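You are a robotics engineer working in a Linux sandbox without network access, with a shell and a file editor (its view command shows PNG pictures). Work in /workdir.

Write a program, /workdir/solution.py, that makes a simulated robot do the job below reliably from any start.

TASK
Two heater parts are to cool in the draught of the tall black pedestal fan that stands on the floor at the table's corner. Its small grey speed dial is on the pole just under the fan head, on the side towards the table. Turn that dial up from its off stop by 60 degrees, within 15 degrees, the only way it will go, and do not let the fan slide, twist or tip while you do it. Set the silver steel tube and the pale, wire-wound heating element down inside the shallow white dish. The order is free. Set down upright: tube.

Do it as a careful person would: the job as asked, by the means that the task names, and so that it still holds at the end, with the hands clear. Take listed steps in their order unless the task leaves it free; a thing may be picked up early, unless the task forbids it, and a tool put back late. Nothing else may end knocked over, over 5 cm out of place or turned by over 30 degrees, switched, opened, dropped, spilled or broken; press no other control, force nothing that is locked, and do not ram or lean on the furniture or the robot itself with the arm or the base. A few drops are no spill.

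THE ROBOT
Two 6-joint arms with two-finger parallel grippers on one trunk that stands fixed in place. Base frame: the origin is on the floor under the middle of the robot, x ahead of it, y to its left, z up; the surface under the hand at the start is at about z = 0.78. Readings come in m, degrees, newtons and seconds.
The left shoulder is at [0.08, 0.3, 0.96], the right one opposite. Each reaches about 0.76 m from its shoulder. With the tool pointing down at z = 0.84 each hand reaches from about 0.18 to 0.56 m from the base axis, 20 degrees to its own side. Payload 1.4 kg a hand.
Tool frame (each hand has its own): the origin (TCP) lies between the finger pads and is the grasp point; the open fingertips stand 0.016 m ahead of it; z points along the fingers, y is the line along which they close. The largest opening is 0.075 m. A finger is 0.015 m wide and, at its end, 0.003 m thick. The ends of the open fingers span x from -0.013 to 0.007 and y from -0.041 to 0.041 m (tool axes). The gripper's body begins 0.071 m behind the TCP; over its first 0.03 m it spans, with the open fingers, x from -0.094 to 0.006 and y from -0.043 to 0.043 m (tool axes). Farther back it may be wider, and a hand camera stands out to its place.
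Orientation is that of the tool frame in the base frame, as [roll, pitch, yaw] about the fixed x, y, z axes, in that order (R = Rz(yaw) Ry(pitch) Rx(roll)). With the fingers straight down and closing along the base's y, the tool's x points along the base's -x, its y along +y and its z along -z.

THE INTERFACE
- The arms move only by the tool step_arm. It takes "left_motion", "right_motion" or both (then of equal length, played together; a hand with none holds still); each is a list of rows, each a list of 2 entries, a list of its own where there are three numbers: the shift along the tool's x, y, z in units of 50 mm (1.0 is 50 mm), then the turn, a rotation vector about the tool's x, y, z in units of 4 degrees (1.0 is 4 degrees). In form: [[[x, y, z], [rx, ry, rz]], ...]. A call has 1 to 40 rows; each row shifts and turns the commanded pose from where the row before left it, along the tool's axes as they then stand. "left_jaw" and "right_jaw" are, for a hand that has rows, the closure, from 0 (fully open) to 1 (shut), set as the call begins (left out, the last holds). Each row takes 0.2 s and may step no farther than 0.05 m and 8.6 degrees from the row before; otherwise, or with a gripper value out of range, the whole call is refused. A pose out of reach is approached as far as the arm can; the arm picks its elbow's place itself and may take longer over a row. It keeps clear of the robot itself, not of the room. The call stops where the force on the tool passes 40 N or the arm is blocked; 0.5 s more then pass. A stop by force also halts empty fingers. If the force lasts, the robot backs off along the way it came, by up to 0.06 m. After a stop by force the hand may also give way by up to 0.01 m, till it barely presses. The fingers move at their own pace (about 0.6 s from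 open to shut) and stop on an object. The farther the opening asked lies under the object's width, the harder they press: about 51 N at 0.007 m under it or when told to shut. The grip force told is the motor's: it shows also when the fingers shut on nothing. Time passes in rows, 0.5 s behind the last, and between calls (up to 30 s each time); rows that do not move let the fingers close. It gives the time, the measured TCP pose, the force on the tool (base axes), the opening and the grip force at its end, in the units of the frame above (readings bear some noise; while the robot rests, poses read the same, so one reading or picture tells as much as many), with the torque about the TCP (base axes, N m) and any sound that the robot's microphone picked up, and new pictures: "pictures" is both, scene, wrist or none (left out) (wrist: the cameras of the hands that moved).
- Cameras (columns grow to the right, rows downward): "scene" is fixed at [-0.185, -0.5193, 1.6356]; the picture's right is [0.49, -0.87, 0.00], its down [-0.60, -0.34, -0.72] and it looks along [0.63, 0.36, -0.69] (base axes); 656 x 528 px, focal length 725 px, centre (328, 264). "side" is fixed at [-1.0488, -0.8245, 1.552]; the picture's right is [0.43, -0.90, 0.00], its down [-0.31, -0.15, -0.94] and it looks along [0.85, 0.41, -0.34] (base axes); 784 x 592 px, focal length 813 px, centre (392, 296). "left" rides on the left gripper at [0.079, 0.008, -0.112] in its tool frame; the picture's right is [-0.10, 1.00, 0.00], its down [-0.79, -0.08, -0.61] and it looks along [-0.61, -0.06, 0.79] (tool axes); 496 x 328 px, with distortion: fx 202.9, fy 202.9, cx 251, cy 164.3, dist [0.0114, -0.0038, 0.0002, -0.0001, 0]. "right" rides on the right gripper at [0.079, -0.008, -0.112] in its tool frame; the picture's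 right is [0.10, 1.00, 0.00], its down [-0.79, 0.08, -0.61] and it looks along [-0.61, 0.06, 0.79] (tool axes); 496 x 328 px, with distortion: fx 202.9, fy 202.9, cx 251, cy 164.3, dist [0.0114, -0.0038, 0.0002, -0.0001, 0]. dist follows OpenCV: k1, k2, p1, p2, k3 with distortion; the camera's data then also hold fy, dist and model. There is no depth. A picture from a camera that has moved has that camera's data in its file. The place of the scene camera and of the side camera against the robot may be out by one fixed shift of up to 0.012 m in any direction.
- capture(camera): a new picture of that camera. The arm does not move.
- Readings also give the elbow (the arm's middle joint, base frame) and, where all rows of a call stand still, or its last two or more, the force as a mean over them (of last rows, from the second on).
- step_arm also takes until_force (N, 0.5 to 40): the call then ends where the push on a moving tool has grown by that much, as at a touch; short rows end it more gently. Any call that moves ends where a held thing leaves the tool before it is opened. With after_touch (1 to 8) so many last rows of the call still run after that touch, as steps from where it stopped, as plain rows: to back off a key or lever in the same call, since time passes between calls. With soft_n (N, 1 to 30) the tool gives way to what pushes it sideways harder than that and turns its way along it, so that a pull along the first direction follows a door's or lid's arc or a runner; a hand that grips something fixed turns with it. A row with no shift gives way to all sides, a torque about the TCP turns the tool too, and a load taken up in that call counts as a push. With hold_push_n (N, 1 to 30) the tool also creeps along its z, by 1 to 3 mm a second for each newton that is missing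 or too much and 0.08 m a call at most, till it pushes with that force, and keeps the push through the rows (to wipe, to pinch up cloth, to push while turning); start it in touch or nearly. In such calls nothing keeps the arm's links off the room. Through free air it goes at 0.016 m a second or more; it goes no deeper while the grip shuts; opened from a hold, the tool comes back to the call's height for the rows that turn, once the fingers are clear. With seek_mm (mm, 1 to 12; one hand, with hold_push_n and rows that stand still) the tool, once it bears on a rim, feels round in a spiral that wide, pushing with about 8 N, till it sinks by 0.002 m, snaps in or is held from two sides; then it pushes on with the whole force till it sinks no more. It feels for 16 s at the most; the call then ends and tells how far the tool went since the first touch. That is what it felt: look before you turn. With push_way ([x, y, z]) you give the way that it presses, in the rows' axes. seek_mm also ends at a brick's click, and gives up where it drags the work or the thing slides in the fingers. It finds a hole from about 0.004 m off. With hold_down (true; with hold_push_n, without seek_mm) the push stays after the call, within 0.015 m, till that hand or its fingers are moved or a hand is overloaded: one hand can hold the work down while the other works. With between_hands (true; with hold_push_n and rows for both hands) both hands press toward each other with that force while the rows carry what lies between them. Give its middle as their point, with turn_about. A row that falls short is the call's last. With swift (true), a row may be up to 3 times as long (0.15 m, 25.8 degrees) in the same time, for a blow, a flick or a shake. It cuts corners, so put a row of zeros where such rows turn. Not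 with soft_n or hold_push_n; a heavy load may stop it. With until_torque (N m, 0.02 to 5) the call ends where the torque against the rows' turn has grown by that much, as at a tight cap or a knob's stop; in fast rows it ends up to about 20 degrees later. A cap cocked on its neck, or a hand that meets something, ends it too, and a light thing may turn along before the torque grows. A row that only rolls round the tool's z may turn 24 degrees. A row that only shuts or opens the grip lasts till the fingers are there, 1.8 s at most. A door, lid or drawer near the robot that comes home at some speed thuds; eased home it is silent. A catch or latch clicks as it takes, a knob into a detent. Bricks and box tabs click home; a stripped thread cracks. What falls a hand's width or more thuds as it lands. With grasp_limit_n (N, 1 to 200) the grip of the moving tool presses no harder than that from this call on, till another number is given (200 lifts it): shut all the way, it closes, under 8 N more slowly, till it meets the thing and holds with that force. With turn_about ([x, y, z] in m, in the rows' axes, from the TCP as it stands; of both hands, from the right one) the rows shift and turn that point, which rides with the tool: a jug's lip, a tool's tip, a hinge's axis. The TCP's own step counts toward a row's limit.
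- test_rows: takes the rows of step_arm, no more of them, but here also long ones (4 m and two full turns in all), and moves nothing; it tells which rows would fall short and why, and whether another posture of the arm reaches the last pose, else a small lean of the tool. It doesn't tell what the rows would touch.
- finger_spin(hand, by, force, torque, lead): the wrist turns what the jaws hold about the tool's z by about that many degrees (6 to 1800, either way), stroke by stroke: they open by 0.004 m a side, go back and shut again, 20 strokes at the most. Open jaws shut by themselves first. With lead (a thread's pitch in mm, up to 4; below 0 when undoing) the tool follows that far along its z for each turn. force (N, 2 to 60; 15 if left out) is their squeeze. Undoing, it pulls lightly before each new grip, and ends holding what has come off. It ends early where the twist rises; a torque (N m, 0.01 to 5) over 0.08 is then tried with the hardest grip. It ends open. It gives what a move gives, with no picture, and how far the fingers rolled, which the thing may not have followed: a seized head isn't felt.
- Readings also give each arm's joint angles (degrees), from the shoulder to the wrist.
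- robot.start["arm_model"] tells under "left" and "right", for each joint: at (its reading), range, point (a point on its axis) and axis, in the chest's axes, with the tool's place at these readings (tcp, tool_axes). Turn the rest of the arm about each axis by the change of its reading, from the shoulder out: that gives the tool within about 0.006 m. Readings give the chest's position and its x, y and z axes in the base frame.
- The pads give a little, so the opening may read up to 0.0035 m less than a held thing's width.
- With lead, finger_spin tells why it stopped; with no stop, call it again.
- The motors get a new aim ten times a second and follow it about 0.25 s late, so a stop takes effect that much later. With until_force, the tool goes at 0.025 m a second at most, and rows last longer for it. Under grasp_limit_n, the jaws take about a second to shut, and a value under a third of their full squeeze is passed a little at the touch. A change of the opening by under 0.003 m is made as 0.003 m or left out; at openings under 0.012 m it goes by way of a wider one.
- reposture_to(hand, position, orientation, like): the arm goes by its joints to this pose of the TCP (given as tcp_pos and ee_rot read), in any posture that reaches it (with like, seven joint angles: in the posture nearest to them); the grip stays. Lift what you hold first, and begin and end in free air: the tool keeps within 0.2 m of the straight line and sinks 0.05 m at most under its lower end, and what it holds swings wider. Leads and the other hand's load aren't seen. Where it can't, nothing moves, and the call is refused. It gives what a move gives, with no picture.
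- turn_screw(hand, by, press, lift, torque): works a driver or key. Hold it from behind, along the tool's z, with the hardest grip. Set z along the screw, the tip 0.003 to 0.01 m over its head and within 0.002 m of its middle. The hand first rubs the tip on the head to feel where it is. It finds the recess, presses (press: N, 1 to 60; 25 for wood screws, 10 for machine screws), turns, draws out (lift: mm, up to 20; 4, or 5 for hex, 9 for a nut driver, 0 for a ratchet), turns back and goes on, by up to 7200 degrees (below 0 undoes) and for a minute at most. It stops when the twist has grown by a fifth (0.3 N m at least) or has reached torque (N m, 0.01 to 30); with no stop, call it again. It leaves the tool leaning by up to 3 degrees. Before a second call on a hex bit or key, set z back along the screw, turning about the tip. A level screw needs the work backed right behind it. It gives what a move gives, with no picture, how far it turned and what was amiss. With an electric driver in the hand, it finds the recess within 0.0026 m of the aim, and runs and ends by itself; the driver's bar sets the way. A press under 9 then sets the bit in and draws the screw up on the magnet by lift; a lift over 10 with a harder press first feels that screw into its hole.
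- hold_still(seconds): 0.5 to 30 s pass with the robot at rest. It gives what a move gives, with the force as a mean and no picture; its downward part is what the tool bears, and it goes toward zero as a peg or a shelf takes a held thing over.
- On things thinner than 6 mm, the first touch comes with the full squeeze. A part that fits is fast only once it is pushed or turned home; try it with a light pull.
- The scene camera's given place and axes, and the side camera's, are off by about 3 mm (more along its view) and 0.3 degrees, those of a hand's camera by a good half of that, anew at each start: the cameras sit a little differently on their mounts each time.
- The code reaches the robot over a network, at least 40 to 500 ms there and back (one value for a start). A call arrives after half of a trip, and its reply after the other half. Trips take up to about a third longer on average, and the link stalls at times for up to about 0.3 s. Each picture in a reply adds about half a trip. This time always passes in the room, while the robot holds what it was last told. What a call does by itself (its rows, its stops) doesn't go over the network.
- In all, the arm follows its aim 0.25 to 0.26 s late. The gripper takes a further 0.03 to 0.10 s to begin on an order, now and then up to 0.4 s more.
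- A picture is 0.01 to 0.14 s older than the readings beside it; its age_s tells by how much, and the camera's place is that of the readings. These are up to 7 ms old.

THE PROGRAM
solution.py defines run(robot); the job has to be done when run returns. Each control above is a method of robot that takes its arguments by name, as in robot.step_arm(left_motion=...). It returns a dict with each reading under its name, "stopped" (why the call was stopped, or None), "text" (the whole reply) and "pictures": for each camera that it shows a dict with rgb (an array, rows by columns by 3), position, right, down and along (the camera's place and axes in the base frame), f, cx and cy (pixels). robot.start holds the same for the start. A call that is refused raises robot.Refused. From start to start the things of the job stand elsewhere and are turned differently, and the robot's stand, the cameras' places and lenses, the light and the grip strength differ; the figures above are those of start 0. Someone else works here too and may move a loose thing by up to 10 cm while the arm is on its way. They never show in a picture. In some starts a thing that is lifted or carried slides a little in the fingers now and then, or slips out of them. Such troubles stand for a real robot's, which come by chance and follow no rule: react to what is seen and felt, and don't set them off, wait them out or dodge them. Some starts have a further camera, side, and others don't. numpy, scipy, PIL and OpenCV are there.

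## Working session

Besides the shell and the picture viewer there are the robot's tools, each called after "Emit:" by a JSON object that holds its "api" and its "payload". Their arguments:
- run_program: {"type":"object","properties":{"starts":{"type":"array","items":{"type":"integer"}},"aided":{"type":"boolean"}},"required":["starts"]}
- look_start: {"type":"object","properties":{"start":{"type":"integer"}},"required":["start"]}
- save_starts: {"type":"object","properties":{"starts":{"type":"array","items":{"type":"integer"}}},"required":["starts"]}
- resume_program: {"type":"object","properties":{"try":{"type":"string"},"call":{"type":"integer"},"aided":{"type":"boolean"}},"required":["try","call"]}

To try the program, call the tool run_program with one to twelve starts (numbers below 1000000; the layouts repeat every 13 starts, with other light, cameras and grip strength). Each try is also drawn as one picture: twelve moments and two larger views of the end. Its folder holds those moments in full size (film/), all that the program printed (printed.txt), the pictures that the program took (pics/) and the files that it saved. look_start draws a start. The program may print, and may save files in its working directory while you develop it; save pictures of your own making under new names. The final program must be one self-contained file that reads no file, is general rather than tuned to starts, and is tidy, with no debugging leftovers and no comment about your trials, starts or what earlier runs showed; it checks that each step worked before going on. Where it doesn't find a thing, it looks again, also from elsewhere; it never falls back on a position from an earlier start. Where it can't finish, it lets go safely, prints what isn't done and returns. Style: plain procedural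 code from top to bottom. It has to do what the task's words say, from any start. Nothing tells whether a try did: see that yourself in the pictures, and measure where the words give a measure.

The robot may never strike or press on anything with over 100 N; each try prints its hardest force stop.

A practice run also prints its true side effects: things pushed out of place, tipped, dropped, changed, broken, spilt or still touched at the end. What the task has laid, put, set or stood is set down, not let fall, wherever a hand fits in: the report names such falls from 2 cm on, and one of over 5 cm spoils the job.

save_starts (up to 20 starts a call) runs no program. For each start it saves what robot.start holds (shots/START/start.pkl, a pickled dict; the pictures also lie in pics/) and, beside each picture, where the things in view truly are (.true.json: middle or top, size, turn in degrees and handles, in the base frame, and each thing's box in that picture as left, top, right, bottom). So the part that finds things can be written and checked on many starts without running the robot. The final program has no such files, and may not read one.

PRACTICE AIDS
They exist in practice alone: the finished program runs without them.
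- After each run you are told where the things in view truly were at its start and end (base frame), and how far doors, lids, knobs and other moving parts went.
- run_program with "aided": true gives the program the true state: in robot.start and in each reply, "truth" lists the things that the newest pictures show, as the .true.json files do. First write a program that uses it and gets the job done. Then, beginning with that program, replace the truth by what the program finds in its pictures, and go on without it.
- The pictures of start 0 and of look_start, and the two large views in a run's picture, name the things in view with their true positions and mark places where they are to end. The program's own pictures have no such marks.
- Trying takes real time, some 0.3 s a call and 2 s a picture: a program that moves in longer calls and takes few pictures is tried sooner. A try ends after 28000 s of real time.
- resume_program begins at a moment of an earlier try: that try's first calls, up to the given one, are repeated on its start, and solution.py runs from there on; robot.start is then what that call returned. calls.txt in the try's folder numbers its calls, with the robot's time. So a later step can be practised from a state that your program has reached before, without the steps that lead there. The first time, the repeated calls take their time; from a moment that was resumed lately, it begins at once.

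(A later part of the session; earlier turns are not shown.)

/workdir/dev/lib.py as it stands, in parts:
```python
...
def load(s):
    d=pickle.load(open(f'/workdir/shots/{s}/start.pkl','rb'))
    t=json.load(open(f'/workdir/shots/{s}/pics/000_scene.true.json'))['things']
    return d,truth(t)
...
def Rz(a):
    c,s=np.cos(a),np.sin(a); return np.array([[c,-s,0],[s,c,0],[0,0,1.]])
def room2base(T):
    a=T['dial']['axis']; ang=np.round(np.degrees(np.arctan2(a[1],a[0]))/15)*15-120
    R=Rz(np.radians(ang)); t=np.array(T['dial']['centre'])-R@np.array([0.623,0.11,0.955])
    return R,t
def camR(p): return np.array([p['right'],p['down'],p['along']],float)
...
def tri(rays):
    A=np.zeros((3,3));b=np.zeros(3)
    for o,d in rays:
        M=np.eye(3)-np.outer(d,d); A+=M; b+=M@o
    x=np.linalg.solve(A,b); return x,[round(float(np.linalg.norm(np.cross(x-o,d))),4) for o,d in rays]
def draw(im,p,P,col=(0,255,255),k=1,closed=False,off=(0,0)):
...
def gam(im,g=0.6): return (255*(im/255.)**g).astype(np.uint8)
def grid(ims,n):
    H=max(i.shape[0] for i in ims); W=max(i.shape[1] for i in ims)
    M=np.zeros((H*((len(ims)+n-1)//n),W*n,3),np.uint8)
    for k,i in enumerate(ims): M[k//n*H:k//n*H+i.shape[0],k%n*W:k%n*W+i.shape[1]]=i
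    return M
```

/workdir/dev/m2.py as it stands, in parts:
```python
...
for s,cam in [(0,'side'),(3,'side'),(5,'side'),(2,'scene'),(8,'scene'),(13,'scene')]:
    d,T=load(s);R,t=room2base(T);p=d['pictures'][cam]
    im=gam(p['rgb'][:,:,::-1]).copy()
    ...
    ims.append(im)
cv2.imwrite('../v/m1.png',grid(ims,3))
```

View /workdir/v/m1.png

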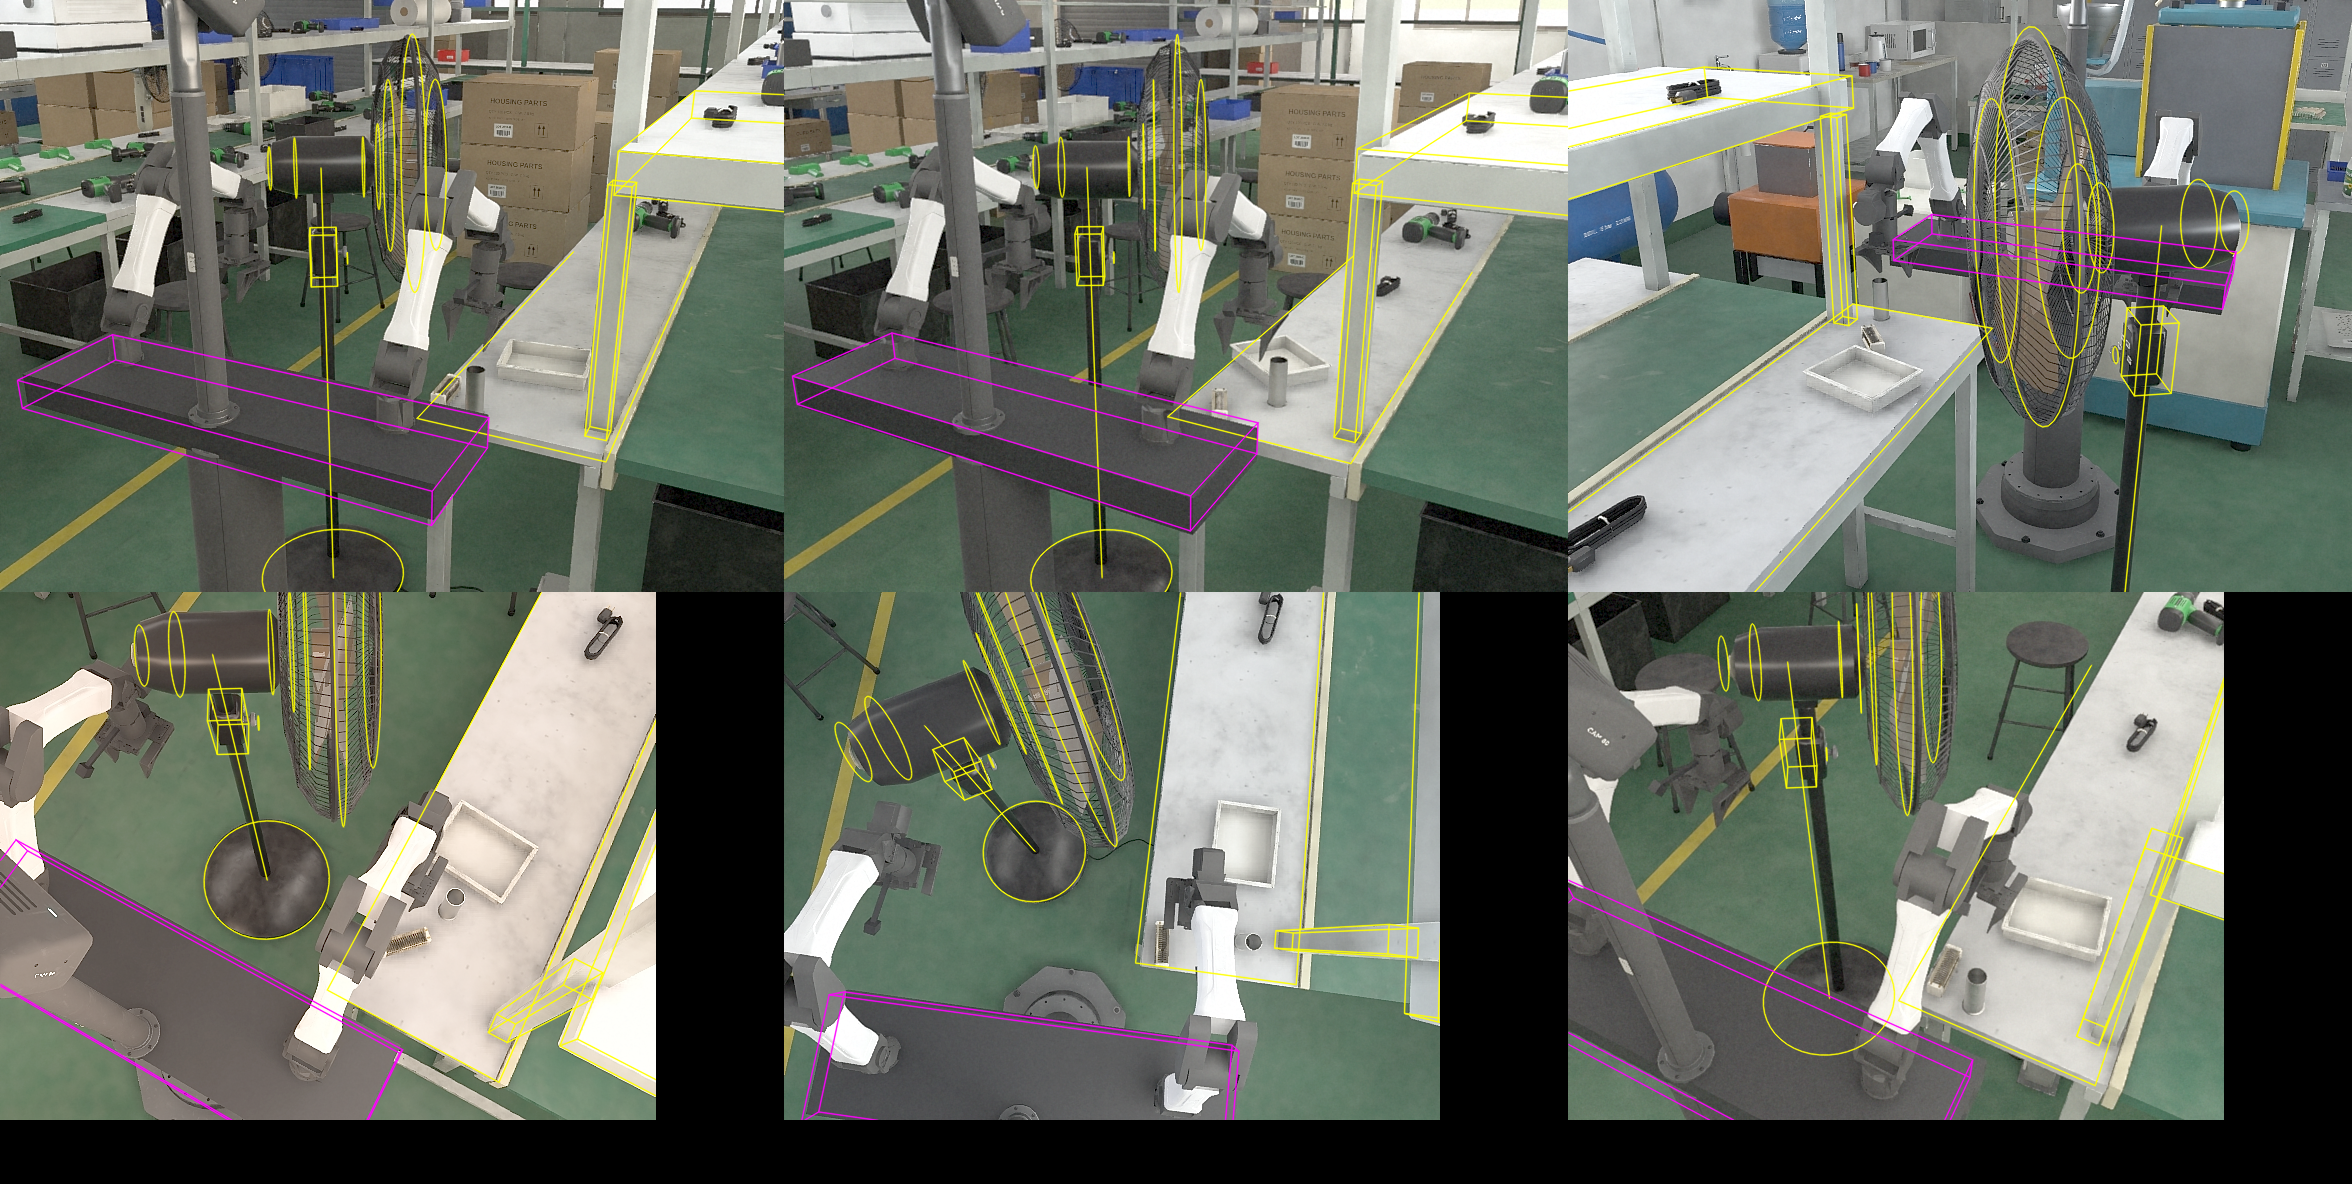

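```bash
cd /workdir/dev; cat >> lib.py <<'E'
n0=np.array([0.5,-0.8660254,0]); u0=np.array([0.8660254,0.5,0]); zz=np.array([0,0,1.])
def circ(c,a,b,r,N=48):
    t=np.linspace(0,2*np.pi,N+1)[:,None]; return c+r*(np.cos(t)*a+np.sin(t)*b)
def box(c,ax,h,N=6):
    L=[]
    for i in range(3):
        j,k=(i+1)%3,(i+2)%3
        for a in(-1,1):
            for b in(-1,1):
                o=c+a*h[j]*ax[j]+b*h[k]*ax[k]; L.append(np.linspace(o-h[i]*ax[i],o+h[i]*ax[i],N))
    return L
def truth_curves(T):
    R,t=room2base(T); I=np.eye(3)
    D=np.array([0.623,0.11,0.955]); pole=D-0.053*n0; pole[2]=0
    C=[circ(pole+0.02*zz,n0,u0,0.2),np.linspace(pole,pole+1.18*zz,30),circ(D+0.005*n0,u0,zz,0.014),np.linspace([1.5,-0.252,0.78],[0.25,-0.252,0.78],30),np.linspace([0.25,-0.252,0.78],[0.25,-0.62,0.78],30)]
    C=[c@R.T+t for c in C]
    for k in('element','dish'):
        if k in T: C+=box(np.array(T[k]['centre']),Rz(np.radians(T[k]['yaw'])).T,np.array(T[k]['size'])/2)
    if 'tube' in T:
        c=np.array(T['tube']['centre'])
        C+=[circ(c+0.0475*zz,I[0],I[1],0.0175),circ(c-0.0475*zz,I[0],I[1],0.019)]
    return C
E
cat > m3.py <<'E'
from lib import *
ims=[]
for s in [0,13,1,14,6,19,8,11,12]:
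    d,T=load(s);p=d['pictures']['right']
    im=cv2.resize(gam(p['rgb'][:,:,::-1],0.8),None,fx=1.3,fy=1.3)
    for c in truth_curves(T): draw(im,p,c,(255,0,255),1.3)
    cv2.putText(im,str(s),(5,25),0,0.9,(0,255,255),2)
    ims.append(im)
cv2.imwrite('../v/m1.png',grid(ims,3))
E
python3 m3.py
```

```text
(no output)
```

View /workdir/v/m1.png

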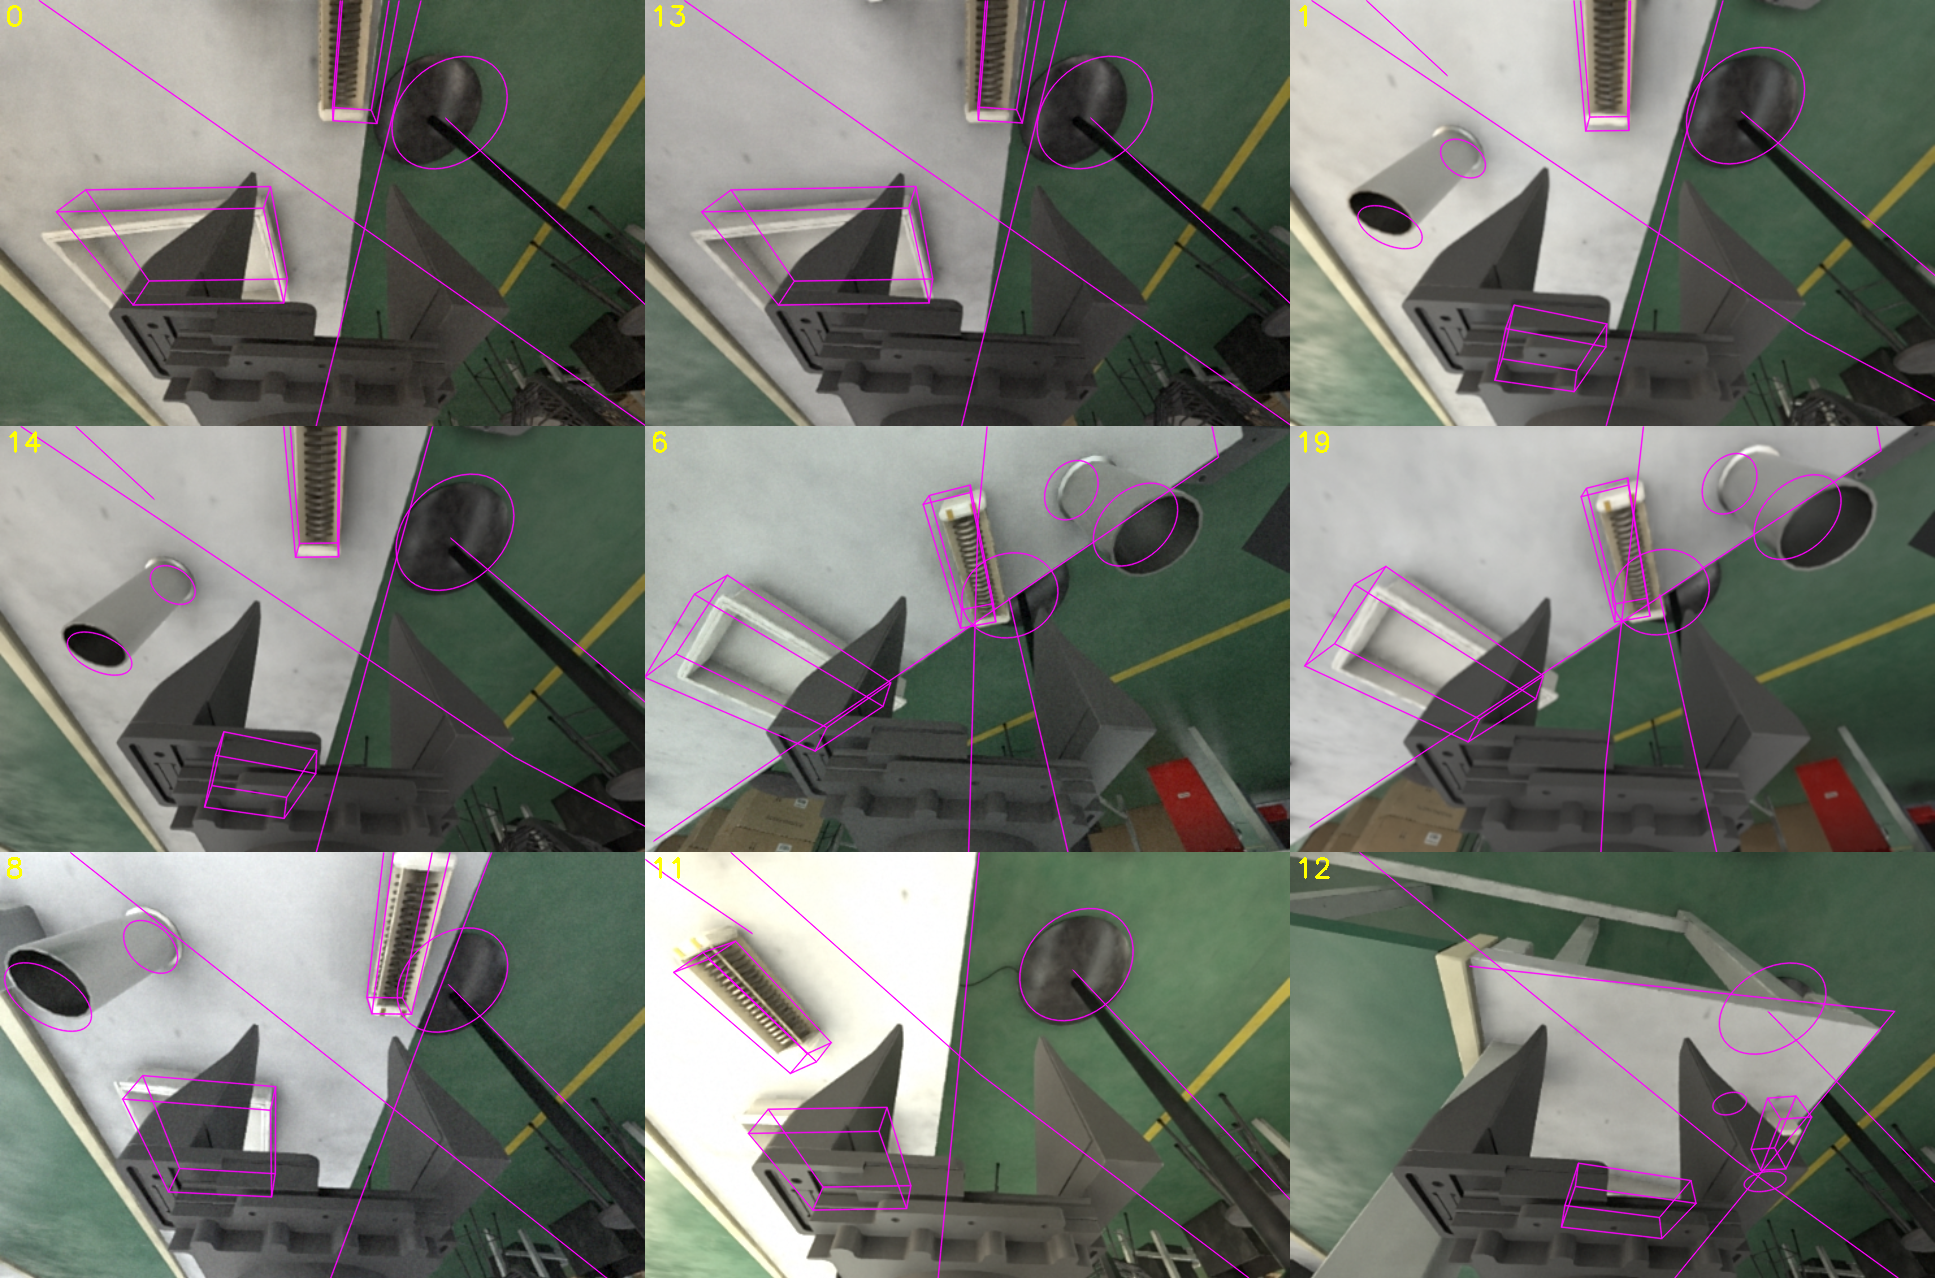

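```bash
cd /workdir/dev
cat > k1.py <<'E'
from lib import *
from scipy.spatial.transform import Rotation as Ro
np.set_printoptions(precision=4,suppress=True)
for s in [0,1,6,7]:
  d,T=load(s)
  for h in('left','right'):
    m=d['arm_model'][h]; P=np.array(m['point']);A=np.array(m['axis']);Rt=np.array(m['tool_axes']).T;tcp=np.array(m['tcp'])
    W,_=tri([(P[5],A[5]/np.linalg.norm(A[5])),(P[6],A[6]/np.linalg.norm(A[6]))])
    print(s,h,m['at'],'L1',np.linalg.norm(P[3]-P[1]).round(4),'L2',np.linalg.norm(P[4]-P[3]).round(4),'L3',np.linalg.norm(W-P[4]).round(4),'tcp',Rt.T@(tcp-W), _)
    p=d['pictures'][h]; R=Ro.from_euler('xyz',d[h+'_ee_rot'],degrees=True).as_matrix()
    print('    cam in tool',R.T@(p['position']-d[h+'_tcp_pos']),(camR(p)@R).ravel(), 'tcp model-read',tcp+d['chest position']-d[h+'_tcp_pos'],np.abs(R-Rt).max().round(4))
E
python3 k1.py
```

```text
0 left [-0.26, 26.5, 0.0, 93.17, 59.76, 90.44, -0.28] L1 0.264 L2 0.2523 L3 0.074 tcp [ 0.044  -0.      0.1663] [0.0, 0.0]
    cam in tool [ 0.0772  0.0073 -0.1123] [-0.0972  0.9953 -0.0014 -0.7873 -0.0778 -0.6117 -0.6089 -0.0584  0.7911] tcp model-read [-0.0005  0.      0.0001] 0.0007
0 right [-0.4, 26.72, 0.0, 93.36, 59.73, 90.21, -0.36] L1 0.264 L2 0.2523 L3 0.0739 tcp [0.0439 0.     0.1663] [0.0, 0.0]
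    cam in tool [ 0.0792 -0.0076 -0.1125] [ 0.0978  0.9952 -0.0001 -0.7867  0.0773 -0.6123 -0.6094  0.0599  0.7906] tcp model-read [-0.0004  0.     -0.    ] 0.0007
1 left [0.29, 26.74, 0.0, 92.98, 61.07, 89.66, -0.33] L1 0.264 L2 0.2522 L3 0.074 tcp [0.044  0.     0.1663] [0.0, 0.0]
    cam in tool [ 0.0766  0.0078 -0.112 ] [-0.098   0.9952  0.0015 -0.786  -0.0765 -0.6134 -0.6104 -0.0613  0.7898] tcp model-read [ 0.0004 -0.0001 -0.0001] 0.0008
1 right [-16.49, 26.03, 0.0, 94.36, 59.41, 90.45, -17.04] L1 0.264 L2 0.2522 L3 0.0739 tcp [0.044  0.     0.1663] [0.0, 0.0]
    cam in tool [ 0.0792 -0.0078 -0.1126] [ 0.0978  0.9951  0.001  -0.7866  0.0779 -0.6125 -0.6096  0.0591  0.7905] tcp model-read [ 0.0001 -0.0002 -0.    ] 0.0008
6 left [-0.19, 26.63, 0.0, 93.23, 59.96, 90.47, -0.28] L1 0.264 L2 0.2523 L3 0.074 tcp [0.044  0.     0.1664] [0.0, 0.0]
    cam in tool [ 0.0773  0.0076 -0.1122] [-0.0973  0.9952 -0.0004 -0.7868 -0.0771 -0.6125 -0.6095 -0.0592  0.7905] tcp model-read [-0.     -0.0002 -0.0001] 0.0005
6 right [-62.07, 23.24, 0.0, 98.0, 58.82, 89.88, -62.01] L1 0.264 L2 0.2522 L3 0.074 tcp [0.044  0.     0.1663] [0.0, 0.0]
    cam in tool [ 0.0789 -0.0079 -0.1124] [ 0.0987  0.9951 -0.0006 -0.7866  0.0776 -0.6125 -0.6095  0.061   0.7905] tcp model-read [ 0.0002  0.     -0.0001] 0.0008
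7 left [-0.15, 26.57, 0.0, 92.67, 61.68, 90.29, -0.26] L1 0.264 L2 0.2522 L3 0.074 tcp [0.044  0.0001 0.1664] [0.0, 0.0]
    cam in tool [ 0.0775  0.009  -0.1124] [-0.0994  0.9951 -0.0003 -0.7873 -0.0788 -0.6116 -0.6085 -0.0606  0.7911] tcp model-read [-0.0001  0.0002  0.0002] 0.0005
7 right [0.12, 26.75, 0.0, 93.24, 59.78, 89.66, -0.21] L1 0.264 L2 0.2523 L3 0.0741 tcp [ 0.0439 -0.      0.1663] [0.0, 0.0]
    cam in tool [ 0.0793 -0.0077 -0.1125] [ 0.0959  0.9954 -0.0012 -0.7867  0.075  -0.6128 -0.6099  0.0597  0.7903] tcp model-read [0.0001 0.0001 0.0001] 0.0008
```

```bash
cd /workdir; cat > solution.py <<'E'
import numpy as np, pickle, time, os, sys
from scipy.spatial.transform import Rotation as Ro
np.set_printoptions(precision=4,suppress=True,linewidth=200)
LOG=[]
def pose(r,h): return np.array(r[h+'_tcp_pos']),Ro.from_euler('xyz',r[h+'_ee_rot'],degrees=True).as_matrix()
def rows(p0,R0,p1,R1,ds=0.02,da=6):
    rv=Ro.from_matrix(R0.T@R1).as_rotvec()
    n=int(max(1,np.ceil(np.linalg.norm(p1-p0)/ds),np.ceil(np.degrees(np.linalg.norm(rv))/da)))
    out=[];R=R0
    for i in range(n):
        out.append([(R.T@(p1-p0)/n/0.05).tolist(),(np.degrees(rv)/n/4).tolist()])
        R=R@Ro.from_rotvec(rv/n).as_matrix()
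    return out
def tool(az,tilt,roll=0):
    return Ro.from_euler('z',az,degrees=True).as_matrix()@Ro.from_euler('y',-tilt,degrees=True).as_matrix()@np.diag([-1.,1,-1])@Ro.from_euler('z',roll,degrees=True).as_matrix()
def run(robot):
    r=robot.start; LOG.append(r)
    print(os.getcwd(),sys.version, os.cpu_count(), list(r.keys()))
    print(r.get('truth'))
    h='right'; p,R=pose(r,h)
    def show(tag,r,p,R):
        pm,Rm=pose(r,h); print(tag,'t',r['t'],'err mm',(pm-p)*1000,'deg',np.degrees(Ro.from_matrix(Rm@R.T).as_rotvec()).round(2),'F',r[h+'_contact_force'],r[h+'_ft_torque'],r['stopped'],r[h+'_joint angles'])
    Z=[[0,0,0],[0,0,0]]
    for i in range(3):
        r=robot.step_arm(right_motion=[Z,Z]); show('zero',r,p,R)
    print(r['text'])
    goals=[((0.40,-0.33,0.97),tool(0,0)),((0.40,-0.36,0.97),tool(0,0,45)),((0.40,-0.36,0.97),tool(0,0,-60)),((0.45,-0.38,0.95),tool(0,20)),((0.55,-0.40,0.93),tool(0,40)),((0.68,-0.40,0.93),tool(-8,45)),((0.55,-0.40,0.93),tool(0,40)),((0.35,-0.35,0.97),tool(0,0)),((0.30,-0.32,0.97),tool(0,-15))]
    for p1,R1 in goals:
        p1=np.array(p1)
        r=robot.step_arm(right_motion=rows(p,R,p1,R1)); p,R=p1,R1; show('move',r,p,R)
        r=robot.step_arm(right_motion=[Z,Z],pictures='both'); show('zero',r,p,R); LOG.append(r)
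    print(r['text'])
    for jaw in(0.3,0.6,1.0,0.0):
        r=robot.step_arm(right_motion=[Z,Z,Z],right_jaw=jaw,pictures='wrist'); show('jaw %s %s %s'%(jaw,r['right_width'],r['right_finger_force']),r,p,R); LOG.append(r)
    print(robot.test_rows(right_motion=[[[0,0,1],[0,0,0]],[[-20,0,0],[0,0,0]]]))
    t=time.time(); c=robot.capture(camera='side'); print(c.keys(),c['text'],time.time()-t)
    pickle.dump(LOG,open('log.pkl','wb'))
E
```

```text
(no output)
```

Emit:
{"api": "run_program", "payload": {"starts": [0], "aided": true}}

```text
start 0: the program ran to its end; ended at 48 s after 27 calls; force stops 0; side effects: none; picture: runs/002_start0/film.png
truly, at the start (base frame, m): second line fan speed dial middle [0.623, 0.11, 0.955], turned to 0.0 degrees (shut 0.0, open 180.0); returned heating element middle [0.329, -0.287, 0.795], turned 2.0 degrees; counting dish top [0.539, -0.433, 0.784], turned 97.0 degrees; sample heater tube middle [0.292, -0.361, 0.827], turned 96.0 degrees; counting dish middle [0.539, -0.433, 0.797], turned 97.0 degrees
truly, at the end (base frame, m): second line fan speed dial middle [0.623, 0.11, 0.955], turned to 0.0 degrees (shut 0.0, open 180.0); returned heating element middle [0.329, -0.287, 0.795], turned 2.0 degrees; counting dish top [0.539, -0.433, 0.784], turned 97.0 degrees; sample heater tube middle [0.292, -0.361, 0.827], turned 96.0 degrees; counting dish middle [0.539, -0.433, 0.797], turned 97.0 degrees
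truly, parts that move: second line fan speed dial turns from 0 (shut) to 180 (open) degrees: 0 at the start, 0 to 0 on the way, 0 at the end
left_finger_force: 0.0
left_joint angles: [-0.3, 26.5, 0.0, 93.2, 59.8, 90.5, -0.3]
left_elbow: [0.1981, 0.301, 1.1961]
right_tcp_pos: [0.3017, -0.3199, 0.9709]
right_ee_rot: [179.8, -14.2, -179.9]
right_contact_force: [0.0, -0.3, 1.2]
right_mean force: [0.18, -0.68, 0.89]
right_ft_torque: [0.04, 0.0, -0.01]
right_width: 0.0749
right_finger_force: 0.2
right_joint angles: [-3.6, 15.9, 0.0, 92.5, 85.7, 90.7, -3.6]
right_elbow: [0.1518, -0.3058, 1.214]
right joints allow a turn about the tool's z of: [120.0, -120.0]
chest position: [-0.0003, -0.0, 0.9601]
chest axes: [[1.0, 0.0, 0.0], [0.0, 1.0, 0.0], [0.0, 0.0, 1.0]]
jaw 0.3 0.053 0.1 t 41.2 err mm [1.1 0.2 1. ] deg [ 0.1  -0.6   0.07] F [-1.9, 0.1, -0.3] [0.05, -0.07, 0.0] None [-3.5, 16.0, 0.0, 92.5, 85.9, 90.8, -3.5]
jaw 0.6 0.03 0.0 t 43.0 err mm [0.8 0.1 0.6] deg [ 0.1  -0.5   0.07] F [-2.0, -1.4, -0.2] [0.03, -0.02, 0.01] None [-3.5, 16.0, 0.0, 92.7, 85.8, 90.8, -3.5]
jaw 1.0 0.0 39.3 t 44.8 err mm [0.9 0.1 0.6] deg [ 0.1  -0.5   0.07] F [-1.9, 0.2, -0.8] [0.04, -0.02, 0.02] None [-3.5, 16.0, 0.0, 92.6, 85.8, 90.8, -3.5]
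jaw 0.0 0.0749 0.1 t 46.7 err mm [0.9 0.1 0.6] deg [ 0.1  -0.5   0.07] F [-2.7, -0.5, 0.0] [0.01, -0.04, 0.01] None [-3.5, 16.0, 0.0, 92.6, 85.8, 90.8, -3.5]
{'stopped': None, 'text': 'right hand would fall short: row 2 (row 2: joint 4 at its end (1 is at the shoulder); short by 0.84 m and 0.0 degrees; no clear posture reaches the last pose from here)', 'right hand would fall short': 'row 2 (row 2: joint 4 at its end (1 is at the shoulder); short by 0.84 m and 0.0 degrees; no clear posture reaches the last pose from here)', 'truth': [{'name': 'second line fan speed dial', 'centre': [0.623, 0.11, 0.955], 'handles': [[0.625, 0.107, 0.955]], 'moves': 'turns', 'axis': [-0.5, 0.87, 0.0], 'pivot': [0.616, 0.123, 0.955], 'now': 0.0, 'shut_open': [0.0, 180.0]}, {'name': 'returned heating element', 'centre': [0.329, -0.287, 0.795], 'size': [0.1, 0.031, 0.031], 'yaw': 2.0, 'tilt': 0, 'foot_top_z': [0.78, 0.811]}, {'name': 'counting dish', 'top': [0.539, -0.433, 0.784], 'size': [0.168, 0.128], 'yaw': 97.0}, {'name': 'sample heater tube', 'centre': [0.292, -0.361, 0.827], 'size': [0.039, 0.037, 0.095], 'yaw': 96.0, 'tilt': 0, 'foot_top_z': [0.78, 0.875]}, {'name': 'counting dish', 'centre': [0.539, -0.433, 0.797], 'size': [0.18, 0.14, 0.035], 'yaw': 97.0, 'tilt': 0, 'foot_top_z': [0.78, 0.815]}], 'pictures': {}}
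dict_keys(['stopped', 'text', 'taken', 'truth', 'pictures']) taken 0.9426829814910889
```

```bash
cd /workdir; ls runs/002_start0 runs/002_start0/pics | head -40; grep -E "^(zero|move|/|right joints)" runs/002_start0/printed.txt | cut -c1-260; head -5 runs/002_start0/calls.txt | cut -c1-200; ls
```

```text
runs/002_start0:
calls.txt
film
film.png
log.pkl
pics
printed.txt
solution.py

runs/002_start0/pics:
000_left.json
000_left.png
000_right.json
000_right.png
000_scene.json
000_scene.png
000_side.json
000_side.png
006_right.json
006_right.png
006_scene.json
006_scene.png
008_right.json
008_right.png
008_scene.json
008_scene.png
010_right.json
010_right.png
010_scene.json
010_scene.png
012_right.json
012_right.png
012_scene.json
012_scene.png
014_right.json
014_right.png
014_scene.json
014_scene.png
016_right.json
016_right.png
/workdir/runs/002_start0 3.13.15 (main, Aug  5 2026, 12:25:43) [GCC 15.3.0] 2 ['stopped', 'text', 't', 'left_tcp_pos', 'left_ee_rot', 'left_contact_force', 'left_ft_torque', 'left_width', 'left_finger_force', 'left_joint angles', 'left_elbow', 'right_tcp_pos',
zero t 1.1 err mm [ 0.  -0.3  0. ] deg [-0.  -0.  -0.1] F [-0.5, -0.9, 0.3] [0.0, -0.05, -0.04] None [-0.4, 26.7, 0.0, 93.4, 59.7, 90.2, -0.4]
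zero t 2.3 err mm [ 0.  -0.3  0. ] deg [-0.  -0.  -0.1] F [0.5, 0.2, 0.0] [-0.01, -0.04, -0.01] None [-0.4, 26.7, 0.0, 93.4, 59.7, 90.2, -0.4]
zero t 3.5 err mm [ 0.  -0.3  0. ] deg [-0.  -0.  -0.1] F [-0.2, 0.0, 0.3] [0.01, -0.01, -0.03] None [-0.4, 26.7, 0.0, 93.4, 59.7, 90.2, -0.4]
right joints allow a turn about the tool's z of: [120.0, -120.0]
move t 5.4 err mm [-0.3  0.5 -0.2] deg [-0.2  0.  -0.2] F [-6.7, 1.2, -3.6] [-0.07, -0.05, -0.04] None [-4.3, 25.3, 0.0, 75.8, 78.8, 90.2, -4.1]
zero t 6.6 err mm [-0.3  0.4  0.4] deg [-0.2  0.  -0.2] F [-3.9, 0.6, -2.2] [-0.05, -0.04, -0.03] None [-4.4, 25.3, 0.0, 75.7, 78.9, 90.2, -4.2]
move t 9.4 err mm [-0.4 -0.1 -3.4] deg [0.07 0.64 0.5 ] F [5.6, -0.9, 1.8] [-0.03, 0.04, 0.02] None [-13.7, 25.2, 0.0, 76.9, 78.6, 90.1, 30.8]
zero t 10.6 err mm [-0.3 -0.1 -3.2] deg [-0.    0.57  0.4 ] F [3.5, -0.2, 0.2] [0.01, -0.02, 0.03] None [-13.7, 25.1, 0.0, 76.9, 78.5, 90.1, 30.8]
move t 15.2 err mm [ 0.2 -0.5 -3.6] deg [-0.01  0.58 -0.7 ] F [5.5, -1.1, 2.0] [0.03, 0.04, -0.05] None [-3.6, 20.7, 0.0, 83.1, 76.7, 90.0, -62.8]
zero t 16.4 err mm [ 0.1 -0.4 -3.7] deg [-0.01  0.58 -0.8 ] F [4.4, -0.2, 0.7] [0.0, 0.07, -0.04] None [-3.6, 20.7, 0.0, 83.1, 76.7, 90.0, -62.8]
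move t 19.7 err mm [ 0.6  1.1 -4.2] deg [0.09 0.7  0.53] F [8.7, -1.8, 1.7] [0.0, 0.09, 0.06] None [-11.9, 20.0, 0.0, 88.5, 52.6, 85.8, -11.7]
zero t 20.9 err mm [ 0.5  1.1 -4.5] deg [0.09 0.7  0.53] F [4.6, -0.9, 1.4] [0.01, 0.05, 0.02] None [-11.9, 20.0, 0.0, 88.6, 52.6, 85.8, -11.7]
move t 23.3 err mm [-1.2  1.1  5.8] deg [-0.54 -0.    0.05] F [3.1, -0.9, 1.7] [-0.05, 0.08, -0.07] None [-13.2, 25.3, 0.0, 89.9, 25.5, 81.9, -10.6]
zero t 24.5 err mm [-0.4  1.5  6.3] deg [-0.46 -0.2   0.11] F [0.5, 0.3, 1.8] [-0.05, 0.05, 0.01] None [-13.2, 25.3, 0.0, 89.9, 25.3, 81.7, -10.5]
move t 27.0 err mm [-0.1 -4.6  0.5] deg [ 0.06 -0.11 -0.23] F [-14.5, 2.1, -4.2] [-0.02, -0.1, 0.07] None [-9.8, 55.8, 0.0, 42.8, 36.3, 88.8, -1.1]
zero t 28.2 err mm [-0.3 -4.7  1.4] deg [ 0.04 -0.21 -0.13] F [-10.1, 1.7, -3.1] [-0.01, -0.06, 0.05] None [-9.8, 55.8, 0.0, 42.7, 36.4, 88.8, -1.1]
move t 30.7 err mm [-0.3  0.5 -4.5] deg [ 0.31  0.7  -0.44] F [8.9, -2.2, 0.8] [0.0, 0.08, -0.06] None [-13.4, 26.6, 0.0, 90.0, 24.8, 81.6, -9.9]
zero t 31.9 err mm [-1.1  0.4 -5.8] deg [ 0.31  0.9  -0.45] F [5.1, -1.2, 0.5] [0.01, 0.03, -0.06] None [-13.4, 26.6, 0.0, 90.2, 24.8, 81.6, -9.9]
move t 35.2 err mm [-0.1 -2.  -2. ] deg [ 0.4  0.7 -0.1] F [-0.2, -0.2, -0.9] [0.04, -0.02, 0.05] None [-9.0, 15.2, 0.0, 90.2, 75.4, 89.7, -9.0]
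zero t 36.4 err mm [-0.1 -1.9 -1.9] deg [ 0.4  0.7 -0.1] F [3.1, 0.0, -0.3] [0.04, 0.0, 0.04] None [-9.0, 15.1, 0.0, 90.2, 75.4, 89.7, -8.9]
move t 38.2 err mm [2.  0.  1.1] deg [ 0.19 -0.9   0.05] F [2.5, -0.6, 1.9] [0.09, 0.04, 0.01] None [-3.6, 15.9, 0.0, 92.5, 85.7, 90.7, -3.6]
zero t 39.4 err mm [1.7 0.1 0.9] deg [ 0.19 -0.8   0.05] F [0.0, -0.3, 1.2] [0.04, 0.0, -0.01] None [-3.6, 15.9, 0.0, 92.5, 85.7, 90.7, -3.6]
right joints allow a turn about the tool's z of: [120.0, -120.0]
1 1.1 s step_arm
2 2.3 s step_arm
3 3.5 s step_arm
4 5.4 s step_arm
5 6.6 s step_arm
dev
mont.py
pics
runs
shots
solution.py
start0
summ.py
v
zoom.py
```

View /workdir/runs/002_start0/film.png

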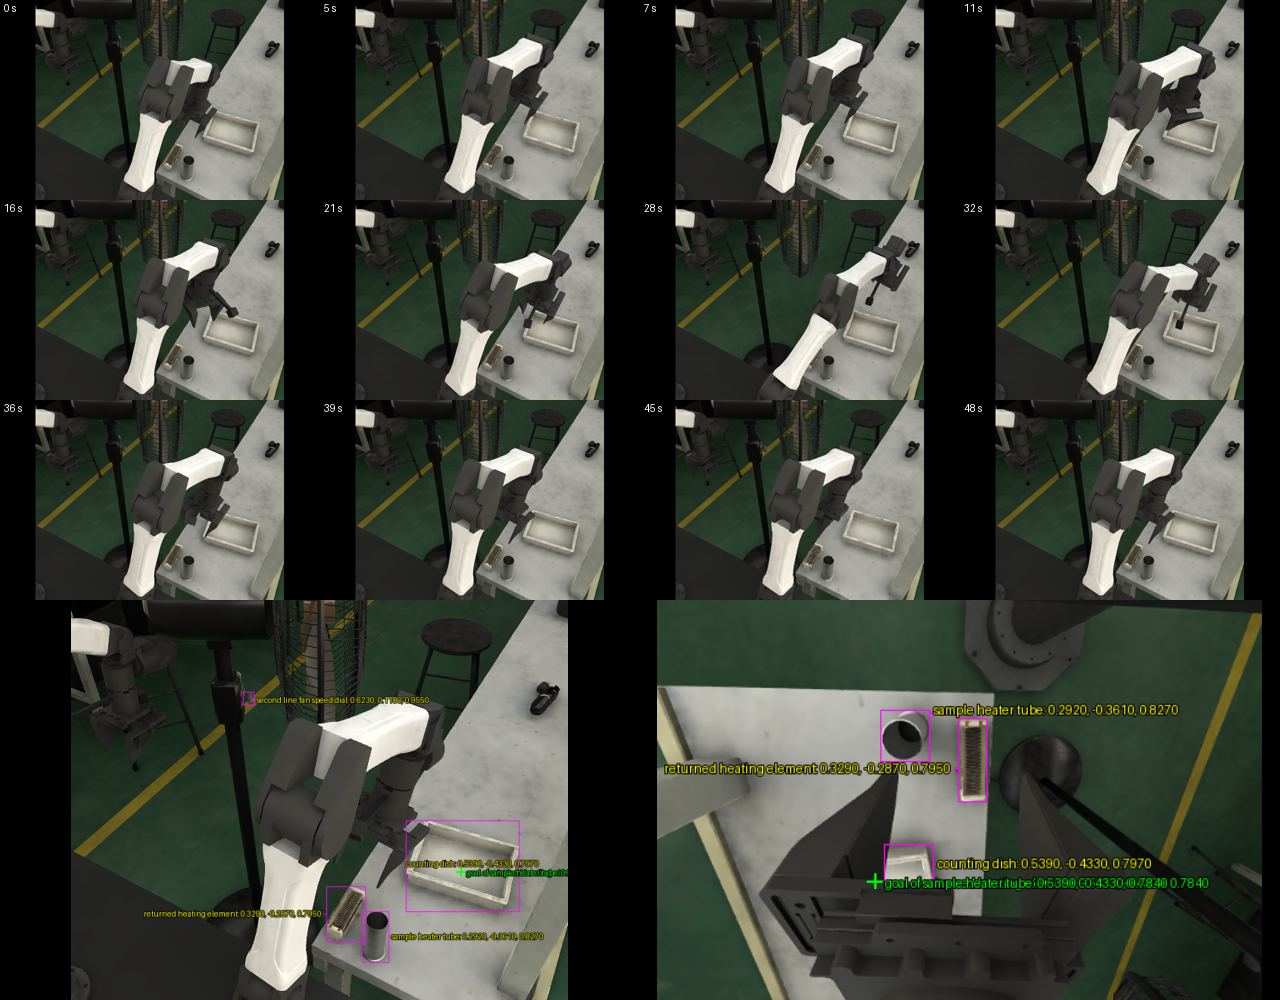

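```bash
cd /workdir/dev
cat > g1.py <<'E'
from lib import *
L=pickle.load(open('../runs/002_start0/log.pkl','rb'))
ims=[]
for r in [L[-1],L[-3],L[-2]]:
    p=r['pictures']['right']; im=gam(p['rgb'][110:,60:440,::-1],0.55)
    im=cv2.resize(im,None,fx=3,fy=3,interpolation=cv2.INTER_CUBIC)
    for x in range(60,440,20): cv2.putText(im,str(x),((x-60)*3-10,12),0,0.4,(0,255,255)); cv2.line(im,((x-60)*3+1,14),((x-60)*3+1,24),(0,255,255))
    for y in range(120,328,20): cv2.putText(im,str(y),(0,(y-110)*3+5),0,0.4,(0,255,255)); cv2.line(im,(28,(y-110)*3+1),(38,(y-110)*3+1),(0,255,255))
    ims.append(im)
r=L[6]; p=r['pictures']['scene']; ims.append(cv2.resize(gam(p['rgb'][60:278,330:656,::-1],0.55),None,fx=3,fy=3,interpolation=cv2.INTER_CUBIC))
cv2.imwrite('../v/m1.png',grid(ims,2))
E
python3 g1.py
```

```text
(no output)
```

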